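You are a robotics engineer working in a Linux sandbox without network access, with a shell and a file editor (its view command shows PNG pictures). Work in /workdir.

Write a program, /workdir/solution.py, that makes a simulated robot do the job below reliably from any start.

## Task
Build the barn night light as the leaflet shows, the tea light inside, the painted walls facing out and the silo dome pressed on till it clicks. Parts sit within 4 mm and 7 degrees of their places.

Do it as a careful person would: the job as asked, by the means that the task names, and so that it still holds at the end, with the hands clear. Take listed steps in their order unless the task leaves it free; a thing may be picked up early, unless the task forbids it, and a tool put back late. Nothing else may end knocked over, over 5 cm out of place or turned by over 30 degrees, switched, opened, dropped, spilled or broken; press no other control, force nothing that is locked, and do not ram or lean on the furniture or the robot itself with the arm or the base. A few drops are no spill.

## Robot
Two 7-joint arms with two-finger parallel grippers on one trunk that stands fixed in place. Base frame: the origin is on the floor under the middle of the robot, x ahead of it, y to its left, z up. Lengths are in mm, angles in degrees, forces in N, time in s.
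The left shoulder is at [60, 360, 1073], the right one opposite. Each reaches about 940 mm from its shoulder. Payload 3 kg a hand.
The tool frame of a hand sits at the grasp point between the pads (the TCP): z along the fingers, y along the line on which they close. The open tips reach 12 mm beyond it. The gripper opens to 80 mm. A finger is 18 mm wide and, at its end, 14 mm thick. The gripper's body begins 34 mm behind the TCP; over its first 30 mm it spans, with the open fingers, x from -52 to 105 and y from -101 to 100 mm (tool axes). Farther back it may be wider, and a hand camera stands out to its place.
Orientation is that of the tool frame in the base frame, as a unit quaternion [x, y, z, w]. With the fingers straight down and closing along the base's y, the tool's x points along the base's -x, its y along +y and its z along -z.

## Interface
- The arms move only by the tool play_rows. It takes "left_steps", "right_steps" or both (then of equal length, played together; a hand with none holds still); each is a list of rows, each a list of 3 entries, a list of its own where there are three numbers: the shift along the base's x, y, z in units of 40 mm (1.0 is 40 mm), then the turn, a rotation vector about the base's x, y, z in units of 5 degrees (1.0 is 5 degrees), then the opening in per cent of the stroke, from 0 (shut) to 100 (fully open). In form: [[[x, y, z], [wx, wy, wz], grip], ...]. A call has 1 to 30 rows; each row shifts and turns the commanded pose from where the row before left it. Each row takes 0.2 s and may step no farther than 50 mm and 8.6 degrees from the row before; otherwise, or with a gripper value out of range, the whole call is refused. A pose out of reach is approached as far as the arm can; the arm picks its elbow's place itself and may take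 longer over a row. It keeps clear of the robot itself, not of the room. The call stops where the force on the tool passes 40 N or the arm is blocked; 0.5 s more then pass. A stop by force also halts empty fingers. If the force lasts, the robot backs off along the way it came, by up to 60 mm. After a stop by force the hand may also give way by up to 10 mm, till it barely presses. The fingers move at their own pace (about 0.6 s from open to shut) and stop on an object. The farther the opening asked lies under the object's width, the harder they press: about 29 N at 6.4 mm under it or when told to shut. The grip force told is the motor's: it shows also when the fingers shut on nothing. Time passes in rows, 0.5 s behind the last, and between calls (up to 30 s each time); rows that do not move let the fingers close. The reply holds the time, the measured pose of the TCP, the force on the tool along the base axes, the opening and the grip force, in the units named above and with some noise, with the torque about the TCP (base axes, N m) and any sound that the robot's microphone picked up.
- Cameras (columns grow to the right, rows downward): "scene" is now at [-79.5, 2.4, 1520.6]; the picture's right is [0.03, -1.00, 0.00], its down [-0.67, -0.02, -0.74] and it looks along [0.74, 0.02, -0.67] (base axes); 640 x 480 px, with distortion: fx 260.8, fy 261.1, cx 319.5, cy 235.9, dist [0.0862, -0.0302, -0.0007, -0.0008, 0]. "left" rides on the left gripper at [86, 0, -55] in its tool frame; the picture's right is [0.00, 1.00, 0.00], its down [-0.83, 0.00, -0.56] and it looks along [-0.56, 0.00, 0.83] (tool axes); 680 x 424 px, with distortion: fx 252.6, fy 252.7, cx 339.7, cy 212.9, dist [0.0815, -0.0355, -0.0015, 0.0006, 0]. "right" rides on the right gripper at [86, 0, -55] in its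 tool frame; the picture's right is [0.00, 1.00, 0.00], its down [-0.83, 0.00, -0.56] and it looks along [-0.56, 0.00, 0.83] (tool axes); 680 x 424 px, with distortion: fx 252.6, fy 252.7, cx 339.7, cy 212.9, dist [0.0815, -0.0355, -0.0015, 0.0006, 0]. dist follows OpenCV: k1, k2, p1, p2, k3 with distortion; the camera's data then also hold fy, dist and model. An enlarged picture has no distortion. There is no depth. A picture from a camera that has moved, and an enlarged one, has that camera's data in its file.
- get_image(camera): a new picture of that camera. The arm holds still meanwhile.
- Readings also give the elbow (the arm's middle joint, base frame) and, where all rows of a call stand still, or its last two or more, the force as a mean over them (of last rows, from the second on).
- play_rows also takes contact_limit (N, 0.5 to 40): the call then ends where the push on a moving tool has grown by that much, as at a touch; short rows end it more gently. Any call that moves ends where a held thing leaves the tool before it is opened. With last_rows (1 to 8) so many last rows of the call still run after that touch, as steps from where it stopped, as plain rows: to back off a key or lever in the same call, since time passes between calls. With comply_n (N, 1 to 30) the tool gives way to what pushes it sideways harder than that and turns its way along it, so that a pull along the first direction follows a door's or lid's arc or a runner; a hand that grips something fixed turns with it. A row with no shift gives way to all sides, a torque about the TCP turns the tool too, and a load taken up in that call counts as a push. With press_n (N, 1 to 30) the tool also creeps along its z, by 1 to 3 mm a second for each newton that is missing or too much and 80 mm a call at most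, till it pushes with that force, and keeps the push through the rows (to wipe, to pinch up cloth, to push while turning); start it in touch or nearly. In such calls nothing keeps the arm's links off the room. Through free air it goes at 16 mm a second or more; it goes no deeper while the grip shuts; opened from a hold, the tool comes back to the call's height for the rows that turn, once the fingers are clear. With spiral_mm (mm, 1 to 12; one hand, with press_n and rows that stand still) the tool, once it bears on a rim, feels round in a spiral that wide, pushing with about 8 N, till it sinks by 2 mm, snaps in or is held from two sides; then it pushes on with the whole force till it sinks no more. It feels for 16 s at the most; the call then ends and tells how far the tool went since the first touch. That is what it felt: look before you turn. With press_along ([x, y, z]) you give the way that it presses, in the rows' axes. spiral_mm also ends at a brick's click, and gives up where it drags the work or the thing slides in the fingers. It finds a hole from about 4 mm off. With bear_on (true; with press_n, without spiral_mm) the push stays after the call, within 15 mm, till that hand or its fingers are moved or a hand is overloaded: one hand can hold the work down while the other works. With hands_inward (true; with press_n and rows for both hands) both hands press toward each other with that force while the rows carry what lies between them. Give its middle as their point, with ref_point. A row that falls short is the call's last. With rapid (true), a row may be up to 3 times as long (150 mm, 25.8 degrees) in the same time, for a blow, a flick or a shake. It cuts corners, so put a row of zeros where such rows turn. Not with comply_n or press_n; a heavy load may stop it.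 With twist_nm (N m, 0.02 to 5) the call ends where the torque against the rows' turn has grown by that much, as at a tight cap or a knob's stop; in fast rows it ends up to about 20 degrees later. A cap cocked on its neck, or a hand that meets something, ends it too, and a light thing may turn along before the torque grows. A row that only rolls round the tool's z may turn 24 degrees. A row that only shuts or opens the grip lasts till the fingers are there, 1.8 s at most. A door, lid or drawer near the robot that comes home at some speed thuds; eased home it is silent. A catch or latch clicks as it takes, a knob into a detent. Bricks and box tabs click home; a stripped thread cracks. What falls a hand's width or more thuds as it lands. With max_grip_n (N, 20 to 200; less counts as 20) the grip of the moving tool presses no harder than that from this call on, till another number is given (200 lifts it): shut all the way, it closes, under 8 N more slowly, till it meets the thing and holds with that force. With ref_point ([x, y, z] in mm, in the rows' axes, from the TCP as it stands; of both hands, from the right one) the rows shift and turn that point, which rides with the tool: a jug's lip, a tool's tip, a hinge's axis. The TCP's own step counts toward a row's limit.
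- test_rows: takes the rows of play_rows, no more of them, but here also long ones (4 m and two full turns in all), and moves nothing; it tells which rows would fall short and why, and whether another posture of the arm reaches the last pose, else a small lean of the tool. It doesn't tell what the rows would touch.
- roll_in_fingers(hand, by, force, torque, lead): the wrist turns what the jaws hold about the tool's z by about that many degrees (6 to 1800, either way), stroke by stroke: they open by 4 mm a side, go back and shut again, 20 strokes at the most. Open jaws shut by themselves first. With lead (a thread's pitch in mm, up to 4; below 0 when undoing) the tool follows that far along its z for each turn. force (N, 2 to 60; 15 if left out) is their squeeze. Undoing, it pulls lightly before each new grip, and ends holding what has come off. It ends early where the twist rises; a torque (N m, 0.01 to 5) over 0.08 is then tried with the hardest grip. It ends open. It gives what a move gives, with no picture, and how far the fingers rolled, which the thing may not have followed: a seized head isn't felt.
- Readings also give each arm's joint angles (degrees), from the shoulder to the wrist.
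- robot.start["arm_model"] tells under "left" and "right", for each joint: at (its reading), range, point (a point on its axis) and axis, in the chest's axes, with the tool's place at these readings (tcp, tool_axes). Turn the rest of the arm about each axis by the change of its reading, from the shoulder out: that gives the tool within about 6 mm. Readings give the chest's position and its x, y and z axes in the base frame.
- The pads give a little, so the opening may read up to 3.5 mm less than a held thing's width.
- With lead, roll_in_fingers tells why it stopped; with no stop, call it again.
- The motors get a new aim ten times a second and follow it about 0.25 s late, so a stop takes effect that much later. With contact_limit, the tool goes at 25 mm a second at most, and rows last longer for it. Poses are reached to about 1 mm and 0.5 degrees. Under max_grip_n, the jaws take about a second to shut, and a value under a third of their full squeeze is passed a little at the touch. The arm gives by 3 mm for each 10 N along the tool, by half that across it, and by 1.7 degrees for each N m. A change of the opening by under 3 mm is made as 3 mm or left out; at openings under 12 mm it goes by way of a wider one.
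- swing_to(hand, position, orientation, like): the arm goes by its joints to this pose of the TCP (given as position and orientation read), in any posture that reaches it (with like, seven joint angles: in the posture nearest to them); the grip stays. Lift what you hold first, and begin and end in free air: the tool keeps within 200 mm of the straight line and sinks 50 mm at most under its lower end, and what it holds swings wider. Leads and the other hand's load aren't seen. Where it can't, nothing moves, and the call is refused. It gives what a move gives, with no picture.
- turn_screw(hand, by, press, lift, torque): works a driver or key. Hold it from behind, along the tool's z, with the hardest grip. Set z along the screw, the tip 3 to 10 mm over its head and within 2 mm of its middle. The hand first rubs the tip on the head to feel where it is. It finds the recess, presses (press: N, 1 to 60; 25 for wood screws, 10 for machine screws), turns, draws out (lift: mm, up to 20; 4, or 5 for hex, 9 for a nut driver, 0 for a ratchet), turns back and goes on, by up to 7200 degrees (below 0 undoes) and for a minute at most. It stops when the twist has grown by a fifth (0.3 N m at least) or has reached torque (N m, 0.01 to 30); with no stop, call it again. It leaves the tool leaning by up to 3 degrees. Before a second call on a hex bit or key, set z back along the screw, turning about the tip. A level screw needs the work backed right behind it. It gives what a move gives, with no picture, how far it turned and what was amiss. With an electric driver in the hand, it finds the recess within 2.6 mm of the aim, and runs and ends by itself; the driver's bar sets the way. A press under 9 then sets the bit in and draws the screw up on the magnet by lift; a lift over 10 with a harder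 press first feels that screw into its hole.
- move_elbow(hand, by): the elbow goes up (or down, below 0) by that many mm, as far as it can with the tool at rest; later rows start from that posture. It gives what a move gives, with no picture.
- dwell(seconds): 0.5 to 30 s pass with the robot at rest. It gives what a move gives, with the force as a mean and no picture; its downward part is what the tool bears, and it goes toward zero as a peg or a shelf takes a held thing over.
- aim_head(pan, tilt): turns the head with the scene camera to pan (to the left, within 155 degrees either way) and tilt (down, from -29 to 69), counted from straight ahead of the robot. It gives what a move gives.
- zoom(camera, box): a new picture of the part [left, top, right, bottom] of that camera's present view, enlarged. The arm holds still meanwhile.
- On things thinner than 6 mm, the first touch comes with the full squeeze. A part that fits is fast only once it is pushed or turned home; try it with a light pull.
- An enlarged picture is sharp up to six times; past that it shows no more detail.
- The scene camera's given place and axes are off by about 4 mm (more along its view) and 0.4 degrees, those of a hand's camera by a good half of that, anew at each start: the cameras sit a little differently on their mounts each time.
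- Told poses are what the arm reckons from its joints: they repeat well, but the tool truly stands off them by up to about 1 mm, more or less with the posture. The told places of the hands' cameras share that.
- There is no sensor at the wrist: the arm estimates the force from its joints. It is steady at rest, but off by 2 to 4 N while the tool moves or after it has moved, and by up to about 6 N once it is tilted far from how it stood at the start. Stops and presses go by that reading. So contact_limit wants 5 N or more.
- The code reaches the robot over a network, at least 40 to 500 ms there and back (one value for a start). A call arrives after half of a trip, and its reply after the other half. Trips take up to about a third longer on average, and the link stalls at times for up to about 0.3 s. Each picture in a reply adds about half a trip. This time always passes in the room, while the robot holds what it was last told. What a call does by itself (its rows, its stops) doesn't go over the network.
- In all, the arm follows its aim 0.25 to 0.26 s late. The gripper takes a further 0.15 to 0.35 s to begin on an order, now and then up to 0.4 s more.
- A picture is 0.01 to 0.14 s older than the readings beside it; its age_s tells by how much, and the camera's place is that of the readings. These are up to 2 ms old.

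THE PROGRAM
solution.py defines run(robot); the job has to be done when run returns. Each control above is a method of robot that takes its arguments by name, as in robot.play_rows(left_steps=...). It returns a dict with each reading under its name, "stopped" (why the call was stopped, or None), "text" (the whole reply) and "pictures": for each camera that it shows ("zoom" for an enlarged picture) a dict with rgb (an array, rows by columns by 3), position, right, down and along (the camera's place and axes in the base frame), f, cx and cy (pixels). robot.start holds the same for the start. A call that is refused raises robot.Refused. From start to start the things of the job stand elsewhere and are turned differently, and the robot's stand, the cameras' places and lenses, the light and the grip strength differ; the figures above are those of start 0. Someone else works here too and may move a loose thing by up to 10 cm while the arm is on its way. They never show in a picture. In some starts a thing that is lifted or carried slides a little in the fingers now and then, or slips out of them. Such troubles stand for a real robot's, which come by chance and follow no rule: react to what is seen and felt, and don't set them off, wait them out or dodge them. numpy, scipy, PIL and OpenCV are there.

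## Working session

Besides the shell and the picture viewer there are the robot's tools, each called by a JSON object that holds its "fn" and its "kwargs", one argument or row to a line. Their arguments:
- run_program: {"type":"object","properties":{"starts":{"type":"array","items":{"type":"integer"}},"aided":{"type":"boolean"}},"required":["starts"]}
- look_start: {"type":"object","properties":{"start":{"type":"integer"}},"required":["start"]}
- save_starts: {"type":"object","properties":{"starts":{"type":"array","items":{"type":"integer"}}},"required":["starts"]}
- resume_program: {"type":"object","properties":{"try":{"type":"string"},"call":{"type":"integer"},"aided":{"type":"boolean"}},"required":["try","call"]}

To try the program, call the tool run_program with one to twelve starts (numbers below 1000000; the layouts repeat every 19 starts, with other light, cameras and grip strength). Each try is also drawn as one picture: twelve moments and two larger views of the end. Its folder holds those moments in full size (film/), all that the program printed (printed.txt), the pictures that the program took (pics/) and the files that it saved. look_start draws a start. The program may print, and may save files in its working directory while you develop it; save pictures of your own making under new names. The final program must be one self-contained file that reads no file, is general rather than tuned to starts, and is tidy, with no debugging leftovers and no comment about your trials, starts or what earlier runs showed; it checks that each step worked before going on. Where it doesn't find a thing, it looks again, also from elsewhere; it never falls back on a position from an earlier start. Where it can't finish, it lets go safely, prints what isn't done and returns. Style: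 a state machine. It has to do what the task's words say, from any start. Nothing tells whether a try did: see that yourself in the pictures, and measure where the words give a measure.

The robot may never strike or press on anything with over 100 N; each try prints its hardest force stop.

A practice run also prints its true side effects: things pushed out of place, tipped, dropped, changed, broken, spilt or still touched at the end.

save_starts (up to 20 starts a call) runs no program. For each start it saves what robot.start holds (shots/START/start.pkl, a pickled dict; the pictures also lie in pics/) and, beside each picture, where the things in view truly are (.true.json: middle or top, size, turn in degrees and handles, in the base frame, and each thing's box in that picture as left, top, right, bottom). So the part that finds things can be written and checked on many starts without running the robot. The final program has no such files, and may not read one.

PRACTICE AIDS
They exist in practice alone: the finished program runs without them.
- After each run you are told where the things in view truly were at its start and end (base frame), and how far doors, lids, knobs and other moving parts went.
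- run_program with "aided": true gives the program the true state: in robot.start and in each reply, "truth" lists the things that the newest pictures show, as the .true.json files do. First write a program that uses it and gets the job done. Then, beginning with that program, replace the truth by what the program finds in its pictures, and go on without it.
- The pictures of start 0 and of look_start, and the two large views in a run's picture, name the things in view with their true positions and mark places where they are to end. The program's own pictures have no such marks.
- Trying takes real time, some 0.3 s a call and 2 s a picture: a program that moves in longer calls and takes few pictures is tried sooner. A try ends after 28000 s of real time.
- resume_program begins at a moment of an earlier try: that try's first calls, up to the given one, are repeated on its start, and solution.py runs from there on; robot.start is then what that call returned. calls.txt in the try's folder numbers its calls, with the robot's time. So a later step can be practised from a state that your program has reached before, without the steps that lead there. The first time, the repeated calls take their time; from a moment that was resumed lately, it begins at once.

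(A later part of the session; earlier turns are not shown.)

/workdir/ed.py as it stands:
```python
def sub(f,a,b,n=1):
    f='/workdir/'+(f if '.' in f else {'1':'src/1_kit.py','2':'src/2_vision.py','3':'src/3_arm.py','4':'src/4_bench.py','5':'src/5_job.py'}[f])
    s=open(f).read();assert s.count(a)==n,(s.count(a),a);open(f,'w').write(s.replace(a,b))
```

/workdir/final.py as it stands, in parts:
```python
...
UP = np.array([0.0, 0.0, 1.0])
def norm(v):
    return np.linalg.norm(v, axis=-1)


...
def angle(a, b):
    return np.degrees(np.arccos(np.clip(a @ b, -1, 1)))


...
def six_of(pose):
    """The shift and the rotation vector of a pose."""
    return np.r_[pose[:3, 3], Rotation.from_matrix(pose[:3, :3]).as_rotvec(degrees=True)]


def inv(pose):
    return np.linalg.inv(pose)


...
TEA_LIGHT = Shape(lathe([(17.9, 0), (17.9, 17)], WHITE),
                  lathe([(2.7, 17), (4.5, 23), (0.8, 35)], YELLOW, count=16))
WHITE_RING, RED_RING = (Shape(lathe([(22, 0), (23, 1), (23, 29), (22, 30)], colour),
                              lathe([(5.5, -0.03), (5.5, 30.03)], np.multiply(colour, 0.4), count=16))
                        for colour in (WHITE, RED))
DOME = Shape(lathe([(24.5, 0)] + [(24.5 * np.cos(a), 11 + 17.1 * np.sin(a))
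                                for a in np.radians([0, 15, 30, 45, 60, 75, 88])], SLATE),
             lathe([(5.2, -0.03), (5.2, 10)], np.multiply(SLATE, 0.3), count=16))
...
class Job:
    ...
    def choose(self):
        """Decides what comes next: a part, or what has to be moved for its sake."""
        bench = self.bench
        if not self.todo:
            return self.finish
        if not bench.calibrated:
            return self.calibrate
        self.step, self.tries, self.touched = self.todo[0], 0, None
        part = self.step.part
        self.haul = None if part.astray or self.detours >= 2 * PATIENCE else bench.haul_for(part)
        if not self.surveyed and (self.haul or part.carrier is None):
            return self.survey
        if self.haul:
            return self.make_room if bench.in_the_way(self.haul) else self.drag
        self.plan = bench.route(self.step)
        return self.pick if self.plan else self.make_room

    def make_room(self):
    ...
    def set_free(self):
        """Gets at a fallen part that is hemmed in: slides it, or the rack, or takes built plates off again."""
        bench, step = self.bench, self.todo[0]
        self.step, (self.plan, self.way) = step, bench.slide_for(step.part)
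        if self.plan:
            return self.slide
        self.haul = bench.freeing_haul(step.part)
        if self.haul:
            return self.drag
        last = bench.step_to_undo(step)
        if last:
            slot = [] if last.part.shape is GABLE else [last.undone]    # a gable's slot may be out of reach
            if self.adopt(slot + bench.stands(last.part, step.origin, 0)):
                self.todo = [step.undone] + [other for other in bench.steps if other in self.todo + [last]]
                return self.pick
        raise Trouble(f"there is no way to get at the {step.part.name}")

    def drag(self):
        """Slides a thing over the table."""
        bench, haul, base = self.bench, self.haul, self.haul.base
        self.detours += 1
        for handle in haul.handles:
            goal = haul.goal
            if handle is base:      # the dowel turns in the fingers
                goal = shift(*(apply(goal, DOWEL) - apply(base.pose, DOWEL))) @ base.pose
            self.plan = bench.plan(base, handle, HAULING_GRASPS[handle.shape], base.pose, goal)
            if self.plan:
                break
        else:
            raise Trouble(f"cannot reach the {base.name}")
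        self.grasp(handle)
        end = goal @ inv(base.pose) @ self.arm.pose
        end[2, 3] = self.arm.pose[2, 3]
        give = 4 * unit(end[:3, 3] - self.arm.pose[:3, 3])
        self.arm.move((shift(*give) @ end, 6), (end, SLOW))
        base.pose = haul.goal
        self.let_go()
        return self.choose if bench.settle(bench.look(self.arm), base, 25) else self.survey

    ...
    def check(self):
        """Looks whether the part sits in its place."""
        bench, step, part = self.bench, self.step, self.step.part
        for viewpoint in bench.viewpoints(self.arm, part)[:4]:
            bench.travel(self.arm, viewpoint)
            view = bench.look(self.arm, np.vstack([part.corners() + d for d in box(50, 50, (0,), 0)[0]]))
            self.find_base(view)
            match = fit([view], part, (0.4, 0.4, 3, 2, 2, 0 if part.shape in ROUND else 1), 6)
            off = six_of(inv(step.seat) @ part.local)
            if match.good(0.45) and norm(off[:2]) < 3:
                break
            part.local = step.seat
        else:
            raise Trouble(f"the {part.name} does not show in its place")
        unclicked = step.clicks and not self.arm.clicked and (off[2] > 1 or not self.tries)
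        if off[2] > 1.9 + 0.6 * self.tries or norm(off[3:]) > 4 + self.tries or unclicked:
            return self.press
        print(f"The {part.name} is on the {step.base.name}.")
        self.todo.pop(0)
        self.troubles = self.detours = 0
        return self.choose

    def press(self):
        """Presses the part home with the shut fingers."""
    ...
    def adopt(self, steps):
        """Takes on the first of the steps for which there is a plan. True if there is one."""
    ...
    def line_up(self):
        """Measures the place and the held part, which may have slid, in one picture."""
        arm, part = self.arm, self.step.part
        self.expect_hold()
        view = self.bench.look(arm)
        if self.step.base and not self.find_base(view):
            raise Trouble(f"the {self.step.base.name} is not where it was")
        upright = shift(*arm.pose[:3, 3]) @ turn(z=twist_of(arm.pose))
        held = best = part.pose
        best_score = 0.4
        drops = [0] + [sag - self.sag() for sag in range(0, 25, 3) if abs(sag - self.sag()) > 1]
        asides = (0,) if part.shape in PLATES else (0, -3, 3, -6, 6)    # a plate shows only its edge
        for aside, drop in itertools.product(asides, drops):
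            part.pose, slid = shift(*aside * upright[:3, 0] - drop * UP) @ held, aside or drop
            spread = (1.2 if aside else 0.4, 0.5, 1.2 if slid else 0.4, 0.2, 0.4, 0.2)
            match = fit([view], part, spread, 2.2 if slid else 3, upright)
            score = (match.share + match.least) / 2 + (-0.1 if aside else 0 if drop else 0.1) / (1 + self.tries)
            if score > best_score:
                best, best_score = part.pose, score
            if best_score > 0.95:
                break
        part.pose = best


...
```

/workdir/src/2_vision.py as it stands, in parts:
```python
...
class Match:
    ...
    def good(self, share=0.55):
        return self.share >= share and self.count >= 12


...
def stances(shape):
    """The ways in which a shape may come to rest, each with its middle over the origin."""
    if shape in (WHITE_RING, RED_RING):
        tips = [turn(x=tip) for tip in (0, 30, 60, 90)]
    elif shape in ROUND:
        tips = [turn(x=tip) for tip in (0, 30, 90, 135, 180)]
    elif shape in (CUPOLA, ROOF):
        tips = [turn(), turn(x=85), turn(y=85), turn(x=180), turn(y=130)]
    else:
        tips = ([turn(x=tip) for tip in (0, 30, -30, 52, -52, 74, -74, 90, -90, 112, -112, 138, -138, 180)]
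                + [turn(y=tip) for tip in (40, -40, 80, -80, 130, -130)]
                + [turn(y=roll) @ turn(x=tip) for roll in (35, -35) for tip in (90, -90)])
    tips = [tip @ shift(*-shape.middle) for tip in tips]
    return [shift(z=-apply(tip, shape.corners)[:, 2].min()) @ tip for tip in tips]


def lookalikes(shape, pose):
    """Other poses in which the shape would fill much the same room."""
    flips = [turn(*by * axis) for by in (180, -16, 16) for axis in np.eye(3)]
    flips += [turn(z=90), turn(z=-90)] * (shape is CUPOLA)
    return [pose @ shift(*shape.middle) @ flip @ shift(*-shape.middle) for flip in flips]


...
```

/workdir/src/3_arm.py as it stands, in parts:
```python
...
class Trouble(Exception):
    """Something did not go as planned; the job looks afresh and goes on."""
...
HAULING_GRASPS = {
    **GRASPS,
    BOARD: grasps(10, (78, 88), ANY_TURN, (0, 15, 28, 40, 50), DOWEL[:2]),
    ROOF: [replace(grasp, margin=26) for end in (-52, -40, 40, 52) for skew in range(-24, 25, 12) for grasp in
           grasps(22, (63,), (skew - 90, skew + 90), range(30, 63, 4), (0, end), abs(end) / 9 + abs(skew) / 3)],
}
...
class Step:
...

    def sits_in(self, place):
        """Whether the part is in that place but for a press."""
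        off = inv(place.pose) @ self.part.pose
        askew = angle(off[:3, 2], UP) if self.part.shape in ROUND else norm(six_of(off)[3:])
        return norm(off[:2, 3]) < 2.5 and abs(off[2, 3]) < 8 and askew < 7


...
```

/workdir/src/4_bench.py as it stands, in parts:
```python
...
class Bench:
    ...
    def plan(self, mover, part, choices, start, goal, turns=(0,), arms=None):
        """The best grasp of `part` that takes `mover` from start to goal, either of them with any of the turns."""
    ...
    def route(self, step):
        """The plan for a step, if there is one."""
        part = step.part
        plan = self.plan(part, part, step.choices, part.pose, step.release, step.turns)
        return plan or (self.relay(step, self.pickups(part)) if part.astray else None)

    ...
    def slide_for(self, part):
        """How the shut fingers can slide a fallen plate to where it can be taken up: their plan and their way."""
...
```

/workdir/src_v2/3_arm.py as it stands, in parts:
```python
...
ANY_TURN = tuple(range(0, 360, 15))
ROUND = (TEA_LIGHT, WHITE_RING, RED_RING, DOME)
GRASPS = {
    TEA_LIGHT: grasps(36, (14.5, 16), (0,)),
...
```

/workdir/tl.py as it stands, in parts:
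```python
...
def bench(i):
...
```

```bash
cd /workdir; export OMP_NUM_THREADS=1; python - <<'E'
from ed import sub
sub('3','''    def sits_in(self, place):
        """Whether the part is in that place but for a press."""
        off = inv(place.pose) @ self.part.pose
        askew = angle(off[:3, 2], UP) if self.part.shape in ROUND else norm(six_of(off)[3:])
        return norm(off[:2, 3]) < 2.5 and abs(off[2, 3]) < 8 and askew < 7
''','''    def misfit(self, pose):
        """How far the part is from that pose: aside, above, and in degrees."""
        off = inv(pose) @ self.part.pose
        askew = angle(off[:3, 2], UP) if self.part.shape in ROUND else norm(six_of(off)[3:])
        return norm(off[:2, 3]), off[2, 3], askew

    def sits_in(self, place):
        """Whether the part is in that place but for a press."""
        aside, above, askew = self.misfit(place.pose)
        return aside < 2.5 and abs(above) < 8 and askew < 7
''')
sub('5','''            off = six_of(inv(step.seat) @ part.local)
            if match.good(0.45) and norm(off[:2]) < 3:
''','''            aside, above, askew = step.misfit(step.goal)
            if match.good(0.45) and aside < 3:
''')
sub('5','''(off[2] > 1 or not self.tries)
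        if off[2] > 1.9 + 0.6 * self.tries or norm(off[3:]) > 4 + self.tries or unclicked:''','''(above > 1 or not self.tries)
        if above > 1.9 + 0.6 * self.tries or askew > 4 + self.tries or unclicked:''')
sub('5','''        self.plan = bench.route(self.step)
        return self.pick if self.plan else self.make_room
''','''        return self.pick if self.adopt([self.step]) else self.make_room
''')
sub('5','''        self.step, (self.plan, self.way) = step, bench.slide_for(step.part)
        if self.plan:
            return self.slide
''','''        plan, self.way = bench.slide_for(step.part)
        if plan:
            self.step, self.plan = step, plan
            return self.slide
''')
sub('5','''            self.plan = bench.plan(base, handle, HAULING_GRASPS[handle.shape], base.pose, goal)
            if self.plan:
                break
        else:
            raise Trouble(f"cannot reach the {base.name}")
''','''            plan = bench.plan(base, handle, HAULING_GRASPS[handle.shape], base.pose, goal)
            if plan:
                break
        else:
            raise Trouble(f"cannot reach the {base.name}")
        self.plan = plan
''')
sub('5','''        for aside, drop in itertools.product(asides, drops):
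''','''        for aside, drop in itertools.product(asides, drops):
            if best_score > (0.7 if aside else 0.95):
                break
''')
sub('5','''            if best_score > 0.95:
                break
        part.pose = best''','''        part.pose = best''')
sub('1','''ROUND = (TEA_LIGHT, WHITE_RING, RED_RING, DOME)
''','''RINGS = (WHITE_RING, RED_RING)
ROUND = (TEA_LIGHT, *RINGS, DOME)
''')
sub('2','''    if shape in (WHITE_RING, RED_RING):''','''    if shape in RINGS:''')
sub('2','''for by in (180, -16, 16) for axis''','''for by in (180,) * (shape not in RINGS) + (-16, 16) for axis''')
E
sed -n 1,175p src/3_arm.py
```

```text
# --------------------------------------------------------------------- moving

DOWN = turn(y=180)          # the tool with its fingers straight down
PAD_MIDDLE = 3.5            # ahead of the TCP
PAD = np.array([point for point in grid(range(-8, 9), [0], range(-5, 12)) if abs(point).sum() < 18])
FAST, STEADY, SLOW, CREEP = 32.0, 12.0, 2.5, 0.45      # mm a row
SOFT_GRIP, FULL_GRIP = 20, 200      # N at most; the tea light's thin shell takes only the first


class Trouble(Exception):
    """Something did not go as planned; the job looks afresh and goes on."""


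def lean_of(pose):
    """The rotation vector that tips a tool from straight down to this pose."""
    axis = np.cross(-UP, pose[:3, 2])
    return unit(axis) * np.degrees(np.arctan2(norm(axis), -pose[2, 2]))


def twist_of(pose):
    return yaw_of(turn(*-lean_of(pose)) @ pose @ DOWN)


def raised(pose, by):
    return shift(z=by) @ pose


def backed(tool, by):
    """The tool drawn back as steeply as its pads can slide along what is between them."""
    return shift(*by * unit(UP - tool[2, 1] * tool[:3, 1])) @ tool


def make_hand(pose, opening):
    palm = Thing("hand", PALM, None, pose)
    return [palm] + [Thing("finger", FINGER, palm, turn(z=side) @ shift(y=opening / 2)) for side in (0, 180)]


class Arm:
    """One arm with its hand and its camera."""

    def __init__(self, robot, side):
        start = robot.start
        self.robot, self.side, self.sign = robot, side, 1 if side == "left" else -1
        self.shoulder = np.add(start["chest position"], start["arm_model"][side]["point"][0])
        self.hand = make_hand(DOWN, 0)
        self.palm = self.hand[0]
        self.clicked = self.laden = False
        self.aim = DOWN         # the pose last asked for, from which the next rows count
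        self.read(start)
        self.grip = min(self.opening, 80.0)
        self.told_mount = inv(self.pose) @ camera_of(start["pictures"][side])
        self.mount = self.told_mount
        self.rest = shift(430, 520 * self.sign, 1050) @ DOWN

    @property
    def pose(self):
        return self.palm.pose

    def read(self, reply):
        pose = shift(*reply[f"{self.side}_position"])
        pose[:3, :3] = Rotation.from_quat(reply[f"{self.side}_orientation"]).as_matrix()
        self.palm.pose = pose
        lag = six_of(inv(self.aim) @ pose)
        followed = not reply.get("stopped") and norm(lag[:3]) < 1.6 and norm(lag[3:]) < 0.7
        self.aim = self.aim @ motion(lag / 4) if followed else pose
        self.opening, self.joints = reply[f"{self.side}_opening"], reply[f"{self.side}_joint angles"]
        for finger, model in zip(self.hand[1:], make_hand(pose, self.opening)[1:]):
            finger.local = model.local
        self.force = reply[f"{self.side}_wrist_force"]
        self.clicked |= any(sound in str(reply.get("heard")) for sound in ("snap", "click"))

    def holds(self, width):
        return self.laden and -4.5 < self.opening - width < 1.5

    def posture(self, pose):
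        """With the elbow up at this pose: the reach to spare, the wrist's bend and roll, the forearm's swivel."""
        upper_arm, lower_arm, elbow_kink = 326.6, 392.8, np.radians(12.1)
        along = pose[:3, 2]
        to_flange = pose[:3, 3] - 207 * along - self.shoulder
        forearm = unit(to_flange)
        for _ in range(3):
            crank = unit((forearm @ along) * along - forearm)
            to_wrist = to_flange + 88 * crank
            length = norm(to_wrist)
            cosine = (length ** 2 + lower_arm ** 2 - upper_arm ** 2) / (2 * length * lower_arm)
            rise = np.arcsin(to_wrist[2] / length) - np.arccos(min(cosine, 1)) - elbow_kink
            forearm = np.append(np.cos(rise) * unit(to_wrist[:2]), np.sin(rise))
        bent, down = (unit(way - (way @ forearm) * forearm) for way in (along, -UP))
        roll = self.sign * np.degrees(np.arctan2(pose[:3, 1] @ crank, pose[:3, 0] @ crank))
        return upper_arm + lower_arm - length, angle(forearm, along), wrap(roll + 45) - 45, angle(bent, down)

    def strain(self, pose):
        """How near a pose is to the arm's limits: 0 if it is easy, inf if it is beyond them."""
        spare, bend, roll, swivel = self.posture(pose)
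        margins = np.array([spare - 4, bend - 14, 156 - abs(roll + 45), 130 - swivel])
        if margins.min() < 0:
            return np.inf
        return 3 * (np.maximum(1 - margins / 22, 0) ** 2).sum()

    def effort(self, tool):
        """The strain of working at this pose and of coming to it from above."""
        above = raised(tool, 1000 - tool[2, 3]) if tool[2, 3] < 900 else tool
        return max(self.strain(tool), self.strain(above) / 2) + abs(self.posture(tool)[2]) / 150

    def line(self, start, goal, step=FAST):
        """One pose a row from start to goal, turning the way that the wrist can."""
        roll = self.sign * (self.posture(goal)[2] - self.posture(start)[2])
        twist = wrap(twist_of(goal) - twist_of(start) - roll) + roll
        way, tipping = goal[:3, 3] - start[:3, 3], lean_of(goal) - lean_of(start)
        count = int(np.ceil(max(norm(way) / step, np.hypot(twist, norm(tipping)) / 7, 1)))
        paces = np.r_[0.25, 0.6, np.ones(count - 1), 0.6, 0.25] if step > SLOW else np.ones(count)
        return [shift(*start[:3, 3] + t * way) @ turn(*lean_of(start) + t * tipping)
                @ turn(z=twist_of(start) + t * twist) @ DOWN for t in np.cumsum(paces) / paces.sum()]

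    def move(self, *legs, opening=None, touch=None):
        """Goes through the legs, each (pose, mm a row). True if a touch of that force ended it."""
        poses = [self.aim]
        for goal, step in legs:
            poses += self.line(poses[-1], goal, step)
        if opening is not None:
            self.grip = opening
        places = np.round([pose[:3, 3] for pose in poses], 1)       # the robot counts in tenths of a mm
        rows = [[(way / 40).tolist(), (six_of(b @ inv(a))[3:] / 5).tolist(), self.grip / 0.8]
                for way, a, b in zip(np.diff(places, axis=0), poses, poses[1:])]
        limit = {"contact_limit": touch} if touch else {}
        for first in range(0, len(rows), 30):
            reply = self.robot.play_rows(**{f"{self.side}_steps": rows[first:first + 30]}, **limit)
            self.aim, width = poses[min(first + 30, len(rows))], self.opening
            self.read(reply)
            if reply["stopped"]:
                if touch and "force" in reply["stopped"]:
                    return True
                self.laden &= "left the tool" not in reply["stopped"]
                raise Trouble(reply["stopped"])
            if self.laden and self.opening < width - 5:
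                raise Trouble(f"the {self.side} hand is losing its hold")
        return False

    def push(self, force):
        """Pushes down till something clicks or the force is reached, and eases off again."""
        depth = 0
        while not self.clicked and self.force[2] < force and depth < 24:
            self.move((raised(self.aim, -2), CREEP))
            depth += 2
        self.move((raised(self.aim, max(depth - 2, 0)), SLOW / 2))

    def wipe(self, way):
        """Goes that way while pressing down lightly."""
        count = int(norm(way) / 7) + 1
        rows = [[(way / count / 40).tolist(), [0, 0, 0], self.grip / 0.8]] * count
        self.read(self.robot.play_rows(**{f"{self.side}_steps": rows}, press_n=8, press_along=[0, 0, -1]))

    def set_grip(self, opening, force=FULL_GRIP):
        self.grip, self.laden = opening, not opening
        rows = [[[0, 0, 0], [0, 0, 0], opening / 0.8]] * 2
        self.read(self.robot.play_rows(**{f"{self.side}_steps": rows}, max_grip_n=force))

    def shut_on(self, part):
        self.set_grip(0, SOFT_GRIP if part.shape is TEA_LIGHT else FULL_GRIP)

    def raise_elbow(self):
        if abs(self.joints[2]) > 25:
            self.read(self.robot.move_elbow(hand=self.side, by=300))

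    def swing_to_rest(self):
        self.read(self.robot.swing_to(hand=self.side, position=self.rest[:3, 3].tolist(),
                                      orientation=[0, 1, 0, 0], like=[-23, -10, 0, 135, 0, 55, -23]))


# --------------------------------------------------------------- the leaflet


@dataclass
class Grasp:
    pose: np.ndarray        # the tool in the part's frame
```

```bash
cd /workdir && wc -l src/*.py && cat build.sh
```

```text
   328 src/1_kit.py
   345 src/2_vision.py
   340 src/3_arm.py
   688 src/4_bench.py
   435 src/5_job.py
  2136 total
#!/bin/bash
cd /workdir; cat src/[1-9]_*.py > final.py
if [ "$1" = final ]; then cp final.py solution.py; else cat final.py devwrap.py > solution.py; fi
python -c "import ast;ast.parse(open('solution.py').read())"; wc -l final.py
```

```bash
cd /workdir && cat src/5_job.py
```

```text
# -------------------------------------------------------------------- the job

TOUCH = 9.0             # N; what counts as meeting something
CLICK_FORCE = 31.0
STAND_OFF = 150.0       # of a hand from the part that the other holds out
PATIENCE = 6            # how many troubles in a row are borne
PROBES = [(0, 0), (0, 0), (1.2, 0), (-1.2, 0), (0, 1), (0, -1),     # for a slot, in the tool's axes
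          (2.6, 0), (-2.6, 0), (4.8, 0), (-4.8, 0), (7, 0), (-7, 0)]


class Job:
    """The state machine. Each state is a method that returns the next state.

    survey (> seek) (> calibrate) > choose, and from there
        drag > choose                                   to bring a large thing into reach,
        make_room > pick > ... > release > survey       to put a loose part somewhere else,
        make_room > set_free > slide, drag or pick      to get at a part that has fallen,
        pick > carry > insert > release > check (> press > check) > choose      to put a part on.
    A Trouble in any state leads to recover, and one too many to finish. A part that has fallen
    is found by seek, and turned upright by hand_over between pick and carry.
    """

    def __init__(self, robot):
        self.robot, self.bench = robot, Bench(robot)
        self.todo = list(self.bench.steps)
        self.step = self.haul = self.plan = self.way = None
        self.way_back = None        # the step that returns the held part to where it was taken
        self.touched = None         # the part that the fingers are at work on
        self.surveyed = False       # since the hands were last at work
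        self.troubles = self.detours = self.tries = 0

    def run(self):
        state = self.survey
        while state:
            try:
                state = state()
            except (Trouble, self.robot.Refused) as trouble:
                print(f"Trouble: {trouble}")
                self.troubles += 1
                if state == self.finish:
                    break
                state = self.recover if self.troubles < PATIENCE else self.finish
        left = [step.part.name for step in self.bench.steps if step in self.todo]
        print("Not done: " + ", ".join(left) if left else "All parts are on.")

    @property
    def arm(self):
        return self.plan.arm

    # The states.

    def survey(self):
        """Looks over the table with the scene camera."""
        if self.todo[0].part.astray:    # it may have leaned on what has since been moved
            self.todo[0].part.lose()
        self.bench.survey()
        self.surveyed = True
        return self.seek if self.bench.missing() else self.choose

    def seek(self):
        """Looks with the hands' cameras for what has fallen or does not show to the scene camera."""
        for thing in self.bench.missing():
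            if not self.bench.sweep(thing):
                self.troubles += 2
                raise Trouble(f"cannot find the {thing.name}")
        step = self.todo[0]
        if step is self.step and step.part.carrier is step.base and self.tries < 3:
            self.touched = step.part
            return self.check
        return self.choose

    def calibrate(self):
        """Brings the three cameras into agreement."""
        for arm in self.bench.arms:
            self.bench.calibrate_hand(arm)
        self.bench.calibrate_scene()
        return self.survey

    def choose(self):
        """Decides what comes next: a part, or what has to be moved for its sake."""
        bench = self.bench
        if not self.todo:
            return self.finish
        if not bench.calibrated:
            return self.calibrate
        self.step, self.tries, self.touched = self.todo[0], 0, None
        part = self.step.part
        self.haul = None if part.astray or self.detours >= 2 * PATIENCE else bench.haul_for(part)
        if not self.surveyed and (self.haul or part.carrier is None):
            return self.survey
        if self.haul:
            return self.make_room if bench.in_the_way(self.haul) else self.drag
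        return self.pick if self.adopt([self.step]) else self.make_room

    def make_room(self):
        """Finds another place for a thing that hinders the haul or the grasp."""
        bench, wanted = self.bench, self.haul.base if self.haul else self.step.part
        self.detours += 1
        if self.detours < 2 * PATIENCE:
            for thing in bench.in_the_way(self.haul) if self.haul else bench.hindrances(self.step):
                if self.adopt(bench.asides(thing, wanted, self.haul)):
                    return self.pick
            if wanted.shape is ROOF and bench.overreach(bench.right, wanted.middle()[None, :2]) > 60:
                self.haul = bench.roof_haul(wanted)
                return self.drag
            if wanted.astray:
                return self.set_free
        if wanted is self.todo[0].part:     # from now on it counts as fallen, and may be taken any way
            self.touched = wanted
        raise Trouble(f"there is no way to move the {wanted.name}")

    def set_free(self):
        """Gets at a fallen part that is hemmed in: slides it, or the rack, or takes built plates off again."""
        bench, step = self.bench, self.todo[0]
        plan, self.way = bench.slide_for(step.part)
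        if plan:
            self.step, self.plan = step, plan
            return self.slide
        self.haul = bench.freeing_haul(step.part)
        if self.haul:
            return self.drag
        last = bench.step_to_undo(step)
        if last:
            slot = [] if last.part.shape is GABLE else [last.undone]    # a gable's slot may be out of reach
            if self.adopt(slot + bench.stands(last.part, step.origin, 0)):
                self.todo = [step.undone] + [other for other in bench.steps if other in self.todo + [last]]
                return self.pick
        raise Trouble(f"there is no way to get at the {step.part.name}")

    def drag(self):
        """Slides a thing over the table."""
        bench, haul, base = self.bench, self.haul, self.haul.base
        self.detours += 1
        for handle in haul.handles:
            goal = haul.goal
            if handle is base:      # the dowel turns in the fingers
                goal = shift(*(apply(goal, DOWEL) - apply(base.pose, DOWEL))) @ base.pose
            plan = bench.plan(base, handle, HAULING_GRASPS[handle.shape], base.pose, goal)
            if plan:
                break
        else:
            raise Trouble(f"cannot reach the {base.name}")
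        self.plan = plan
        self.grasp(handle)
        end = goal @ inv(base.pose) @ self.arm.pose
        end[2, 3] = self.arm.pose[2, 3]
        give = 4 * unit(end[:3, 3] - self.arm.pose[:3, 3])
        self.arm.move((shift(*give) @ end, 6), (end, SLOW))
        base.pose = haul.goal
        self.let_go()
        return self.choose if bench.settle(bench.look(self.arm), base, 25) else self.survey

    def slide(self):
        """Slides a fallen plate into the open, with the fingertips pressed on it."""
        bench, arm, part = self.bench, self.arm, self.step.part
        tool = part.pose @ self.plan.grasp.pose
        bench.rest(but=arm)
        bench.travel(arm, raised(tool, 20), 0)
        arm.move((raised(tool, 3), SLOW), (raised(tool, -1), CREEP), touch=TOUCH)
        if arm.pose[2, 3] - tool[2, 3] > 9:
            raise Trouble(f"the hand met something over the {part.name}")
        arm.wipe(self.way)
        part.pose = shift(*self.way) @ part.pose
        arm.move((raised(arm.pose, LOOK_HEIGHT), STEADY))
        return self.survey

    def pick(self):
        """Takes the part and lifts it clear."""
        part = self.step.part
        part.pose = part.pose @ turn(z=self.plan.first)
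        self.grasp(part)
        self.way_back = Step(part, part.carrier, part.local, (TAB,) if part.carrier else ())
        self.take_up(part)
        self.arm.move((backed(self.arm.pose, 14), 2 * SLOW))
        self.bench.draw_in(self.arm, part)
        return self.hand_over if self.plan.then else self.carry

    def hand_over(self):
        """Holds the part out; the other hand measures it from three sides and takes it."""
        bench, part, giver, taker = self.bench, self.step.part, self.plan, self.plan.then
        self.expect_hold()
        bench.travel(giver.arm, bench.meeting(giver, taker)[1] @ giver.hold)
        meant = part.pose @ taker.hold
        self.inspect(taker.arm, meant @ shift(z=-STAND_OFF))
        off = six_of(inv(meant) @ part.pose @ taker.hold)
        if norm(off[:3]) > 4 or norm(off[3:]) > 5:
            self.tries += 1
            held = Plan(giver.arm, replace(giver.grasp, pose=inv(part.local)), 0)
            self.plan = bench.relay(self.step, [held]) or held
            if not self.plan.then or self.tries > PATIENCE:
                raise Trouble(f"the {part.name} has slid too far")
            bench.rest(but=giver.arm)
            return self.hand_over
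        part.pose = part.pose @ turn(z=taker.first)
        tool = part.pose @ taker.grasp.pose
        taker.arm.move((tool @ shift(z=-55), STEADY), opening=taker.grasp.opening)
        if not taker.arm.move((tool, SLOW), touch=TOUCH):
            taker.arm.shut_on(part)
        self.plan, leaver = (taker, giver) if taker.arm.holds(taker.grasp.width) else (giver, taker)
        self.take_up(part)
        leaver.arm.set_grip(leaver.grasp.opening)
        leaver.arm.move((leaver.arm.pose @ shift(z=-STAND_OFF), STEADY))
        bench.rest(but=self.arm)
        if leaver is taker:
            raise Trouble(f"the {taker.arm.side} hand missed the {part.name}")
        self.tries = 0
        return self.hand_over if self.plan.then else self.carry

    def carry(self):
        """Brings the part over its place."""
        self.expect_hold()
        self.bench.travel(self.arm, self.tool_at(max(self.step.entries, default=0) + 32))
        return self.insert

    def insert(self):
        """Lines the part up by sight and lowers it till it is in; each new try is a little to the side."""
        step, arm = self.step, self.arm
        entry = max(step.entries, default=0)
        self.line_up()
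        if not arm.move((self.tool_at(entry + 12), 2 * SLOW), (self.tool_at(entry + 5), SLOW), touch=TOUCH):
            self.line_up()
            legs = []
            for height in step.entries:
                legs += [(self.tool_at(height + 1.5), SLOW), (self.tool_at(max(height - 2.5, step.short)), CREEP)]
            bottom = (step.short or -1.5) - max(self.sag() - 1, 0)
            if min(step.entries, default=9) > step.short + 4:
                legs += [(self.tool_at(step.short + 1.5), SLOW if step.short else SLOW / 2)]
            arm.move(*legs, (self.tool_at(bottom), CREEP), touch=TOUCH)
        self.expect_hold()
        if step.part.pose[2, 3] - step.release[2, 3] < 1.8 + 1.5 * step.clicks:
            return self.release
        self.tries += 1
        arm.move((raised(arm.pose, self.tool_at(entry + 15)[2, 3] - arm.pose[2, 3]), 2 * SLOW))
        if self.tries >= len(PROBES):
            raise Trouble(f"the {step.part.name} does not go in")
        return self.insert

    def release(self):
        """Lets go of the part, after pushing it home if it is one that clicks."""
        step, way_back = self.step, self.way_back
        if step.clicks:
            self.arm.push(CLICK_FORCE)
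        step.part.carrier, step.part.local, step.part.astray = step.base, step.seat, False
        self.way_back, self.tries = None, 0
        self.let_go()
        if step is self.todo[0]:
            return self.check
        if step is not way_back:
            self.troubles = 0
        return self.survey

    def check(self):
        """Looks whether the part sits in its place."""
        bench, step, part = self.bench, self.step, self.step.part
        for viewpoint in bench.viewpoints(self.arm, part)[:4]:
            bench.travel(self.arm, viewpoint)
            view = bench.look(self.arm, np.vstack([part.corners() + d for d in box(50, 50, (0,), 0)[0]]))
            self.find_base(view)
            match = fit([view], part, (0.4, 0.4, 3, 2, 2, 0 if part.shape in ROUND else 1), 6)
            aside, above, askew = step.misfit(step.goal)
            if match.good(0.45) and aside < 3:
                break
            part.local = step.seat
        else:
            raise Trouble(f"the {part.name} does not show in its place")
        unclicked = step.clicks and not self.arm.clicked and (above > 1 or not self.tries)
        if above > 1.9 + 0.6 * self.tries or askew > 4 + self.tries or unclicked:
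            return self.press
        print(f"The {part.name} is on the {step.base.name}.")
        self.todo.pop(0)
        self.troubles = self.detours = 0
        return self.choose

    def press(self):
        """Presses the part home with the shut fingers."""
        step, part, arm = self.step, self.step.part, self.arm
        self.tries += 1
        choices = grasps(-12, (part.shape.corners[:, 2].max() + 12 - PAD_MIDDLE,), (0, 90, 180, -90), (0, 15))
        plan = self.bench.plan(part, part, choices, part.pose, step.goal, arms=[arm])
        if self.tries > 2 or not plan:
            if step.clicks:     # a pull on it could lift the board
                return self.finish
            raise Trouble(f"the {part.name} does not go home")
        home = step.goal @ plan.grasp.pose
        proud = part.pose[2, 3] - step.goal[2, 3]
        self.bench.travel(arm, raised(home, proud + 20), 0)
        arm.move((raised(home, proud + 4), SLOW), (raised(home, -4), CREEP), touch=TOUCH)
        if step.clicks:
            arm.push(CLICK_FORCE)
        arm.move((raised(arm.pose, LOOK_HEIGHT), STEADY))
        part.local = step.seat
        return self.check

    def recover(self):
        """Takes back a part that is still held; otherwise frees the hand for a fresh look."""
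        if self.holding() and not self.step.part.astray:
            self.step, self.plan.last, self.tries = self.way_back, 0, 0
            return self.carry
        self.free_hand()
        return self.survey

    def finish(self):
        """Sets down what is still held and takes the hands away."""
        self.free_hand()
        self.bench.rest()

    # What the states share.

    def adopt(self, steps):
        """Takes on the first of the steps for which there is a plan. True if there is one."""
        for step in steps:
            plan = self.bench.route(step)
            if plan:
                self.step, self.plan = step, plan
                return True
        return False

    def tool_at(self, height):
        """The tool's pose that has the held part so far over its seat."""
        tool = self.step.release @ turn(z=self.plan.last) @ inv(self.step.part.local)
        probe = apply(turn(z=twist_of(tool)), (*PROBES[self.tries % len(PROBES)], height - self.step.short))
        return shift(*probe) @ tool

    def grasp(self, part):
        """Goes over the part, looks, goes down and shuts the fingers on it."""
        bench, arm, grasp, base = self.bench, self.arm, self.plan.grasp, part.root()
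        small = base in bench.loose()
        self.surveyed, self.touched = False, part if part.astray else None
        bench.rest(but=arm)
        bench.travel(arm, backed(part.pose @ grasp.pose, LOOK_HEIGHT), grasp.opening)
        if not bench.settle(bench.look(arm, part.corners() if small else None), base, 8):
            raise Trouble(f"the {base.name} is not where it was")
        tool = part.pose @ grasp.pose
        if abs(wrap(twist_of(tool) - twist_of(arm.pose))) > 20:
            raise Trouble(f"the {base.name} faces another way")
        overlap = part.corners()[:, 2].max() - tool[2, 3] + 13
        arm.move((backed(tool, overlap + 8), STEADY))
        if small:
            seen = part.pose
            if not bench.settle(bench.look(arm), part, 4) or norm(apply(part.pose - seen, part.shape.middle)) > 2:
                raise Trouble(f"the {part.name} has moved")
            part.pose = seen
        self.touched = None if part is bench.board else part
        if arm.move((backed(tool, 4), SLOW), touch=TOUCH) or arm.move((tool, SLOW / 2), touch=TOUCH):
            if norm((arm.pose - tool)[:3, 3]) > 2:
                raise Trouble(f"the fingers met something at the {part.name}")
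            arm.move((backed(arm.pose, 1.5), SLOW))
        arm.shut_on(part)
        if not arm.holds(grasp.width):
            raise Trouble(f"the fingers missed the {part.name}")

    def inspect(self, arm, viewpoint):
        """Measures the part in the other hand, in which it may have slid or turned."""
        part, views = self.step.part, []
        extent = part.middle() + (part.shape.radius + 20) * np.vstack([np.eye(3), -np.eye(3)])
        for roll in (-70, 70, 0):
            if arm.strain(viewpoint @ turn(z=roll)) < np.inf or not roll:
                arm.move((viewpoint @ turn(z=roll), FAST), opening=80)
                views.append(self.bench.look(arm, extent))
        slid = [raised(self.arm.pose @ turn(y=by) @ part.local, -sag)
                for by in (0, -20, 20, -45, 45) for sag in (0, 8, 16)]
        if not (refine(views, part, (3, 3, 3, 1, 1, 1), 6, 0.68) or best_fit(views, part, slid)):
            raise Trouble(f"the {part.name} does not show in the hand")

    def take_up(self, part):
        """Notes that the hand has the part, centred by its pads."""
        part.hand_to(self.arm.palm)
        off = six_of(part.local @ self.plan.grasp.pose) * (1, 0, 1, 0, 1, 0)
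        part.local, self.arm.clicked = motion(off) @ inv(self.plan.grasp.pose), False

    def holding(self):
        return self.way_back is not None and self.arm.holds(self.plan.grasp.width)

    def expect_hold(self):
        if not self.holding():
            raise Trouble(f"the {self.step.part.name} has slipped out")

    def let_go(self):
        self.arm.set_grip(min(self.plan.grasp.width + 10, 80))
        self.arm.move((backed(self.arm.pose, LOOK_HEIGHT), STEADY))

    def free_hand(self):
        """Sets down what is held where it was taken, lets go, and no longer trusts that part's pose."""
        if self.way_back and self.arm.laden and self.arm.opening > 3:
            above = shift(*self.way_back.goal[:2, 3], self.bench.top() + 110) @ DOWN
            if not self.step.part.astray:
                above = raised(self.way_back.goal @ inv(self.step.part.local), 50)
            self.bench.rest(but=self.arm)
            self.bench.travel(self.arm, above)
            self.arm.move((raised(self.arm.pose, TABLE_HEIGHT + 14 - self.arm.pose[2, 3]), SLOW), touch=TOUCH)
        if self.touched:
            self.touched.lose()
            self.touched.astray = True
        self.touched = self.way_back = None
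        if self.plan and self.arm.grip == 0:
            self.let_go()

    def find_base(self, view):
        """Fits what the part goes on. True if it shows."""
        base = self.step.base
        found = self.bench.settle(view, base.root(), 4)
        if base.carrier:
            found = refine([view], base, (1, 1, 0.5, 0.5, 0.5, 1), 3)
        return found

    def sag(self):
        """How far the held part has slid down in the fingers."""
        return (self.arm.pose @ inv(self.plan.grasp.pose))[2, 3] - self.step.part.pose[2, 3]

    def line_up(self):
        """Measures the place and the held part, which may have slid, in one picture."""
        arm, part = self.arm, self.step.part
        self.expect_hold()
        view = self.bench.look(arm)
        if self.step.base and not self.find_base(view):
            raise Trouble(f"the {self.step.base.name} is not where it was")
        upright = shift(*arm.pose[:3, 3]) @ turn(z=twist_of(arm.pose))
        held = best = part.pose
        best_score = 0.4
        drops = [0] + [sag - self.sag() for sag in range(0, 25, 3) if abs(sag - self.sag()) > 1]
        asides = (0,) if part.shape in PLATES else (0, -3, 3, -6, 6)    # a plate shows only its edge
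        for aside, drop in itertools.product(asides, drops):
            if best_score > (0.7 if aside else 0.95):
                break
            part.pose, slid = shift(*aside * upright[:3, 0] - drop * UP) @ held, aside or drop
            spread = (1.2 if aside else 0.4, 0.5, 1.2 if slid else 0.4, 0.2, 0.4, 0.2)
            match = fit([view], part, spread, 2.2 if slid else 3, upright)
            score = (match.share + match.least) / 2 + (-0.1 if aside else 0 if drop else 0.1) / (1 + self.tries)
            if score > best_score:
                best, best_score = part.pose, score
        part.pose = best


def run(robot):
    Job(robot).run()
```

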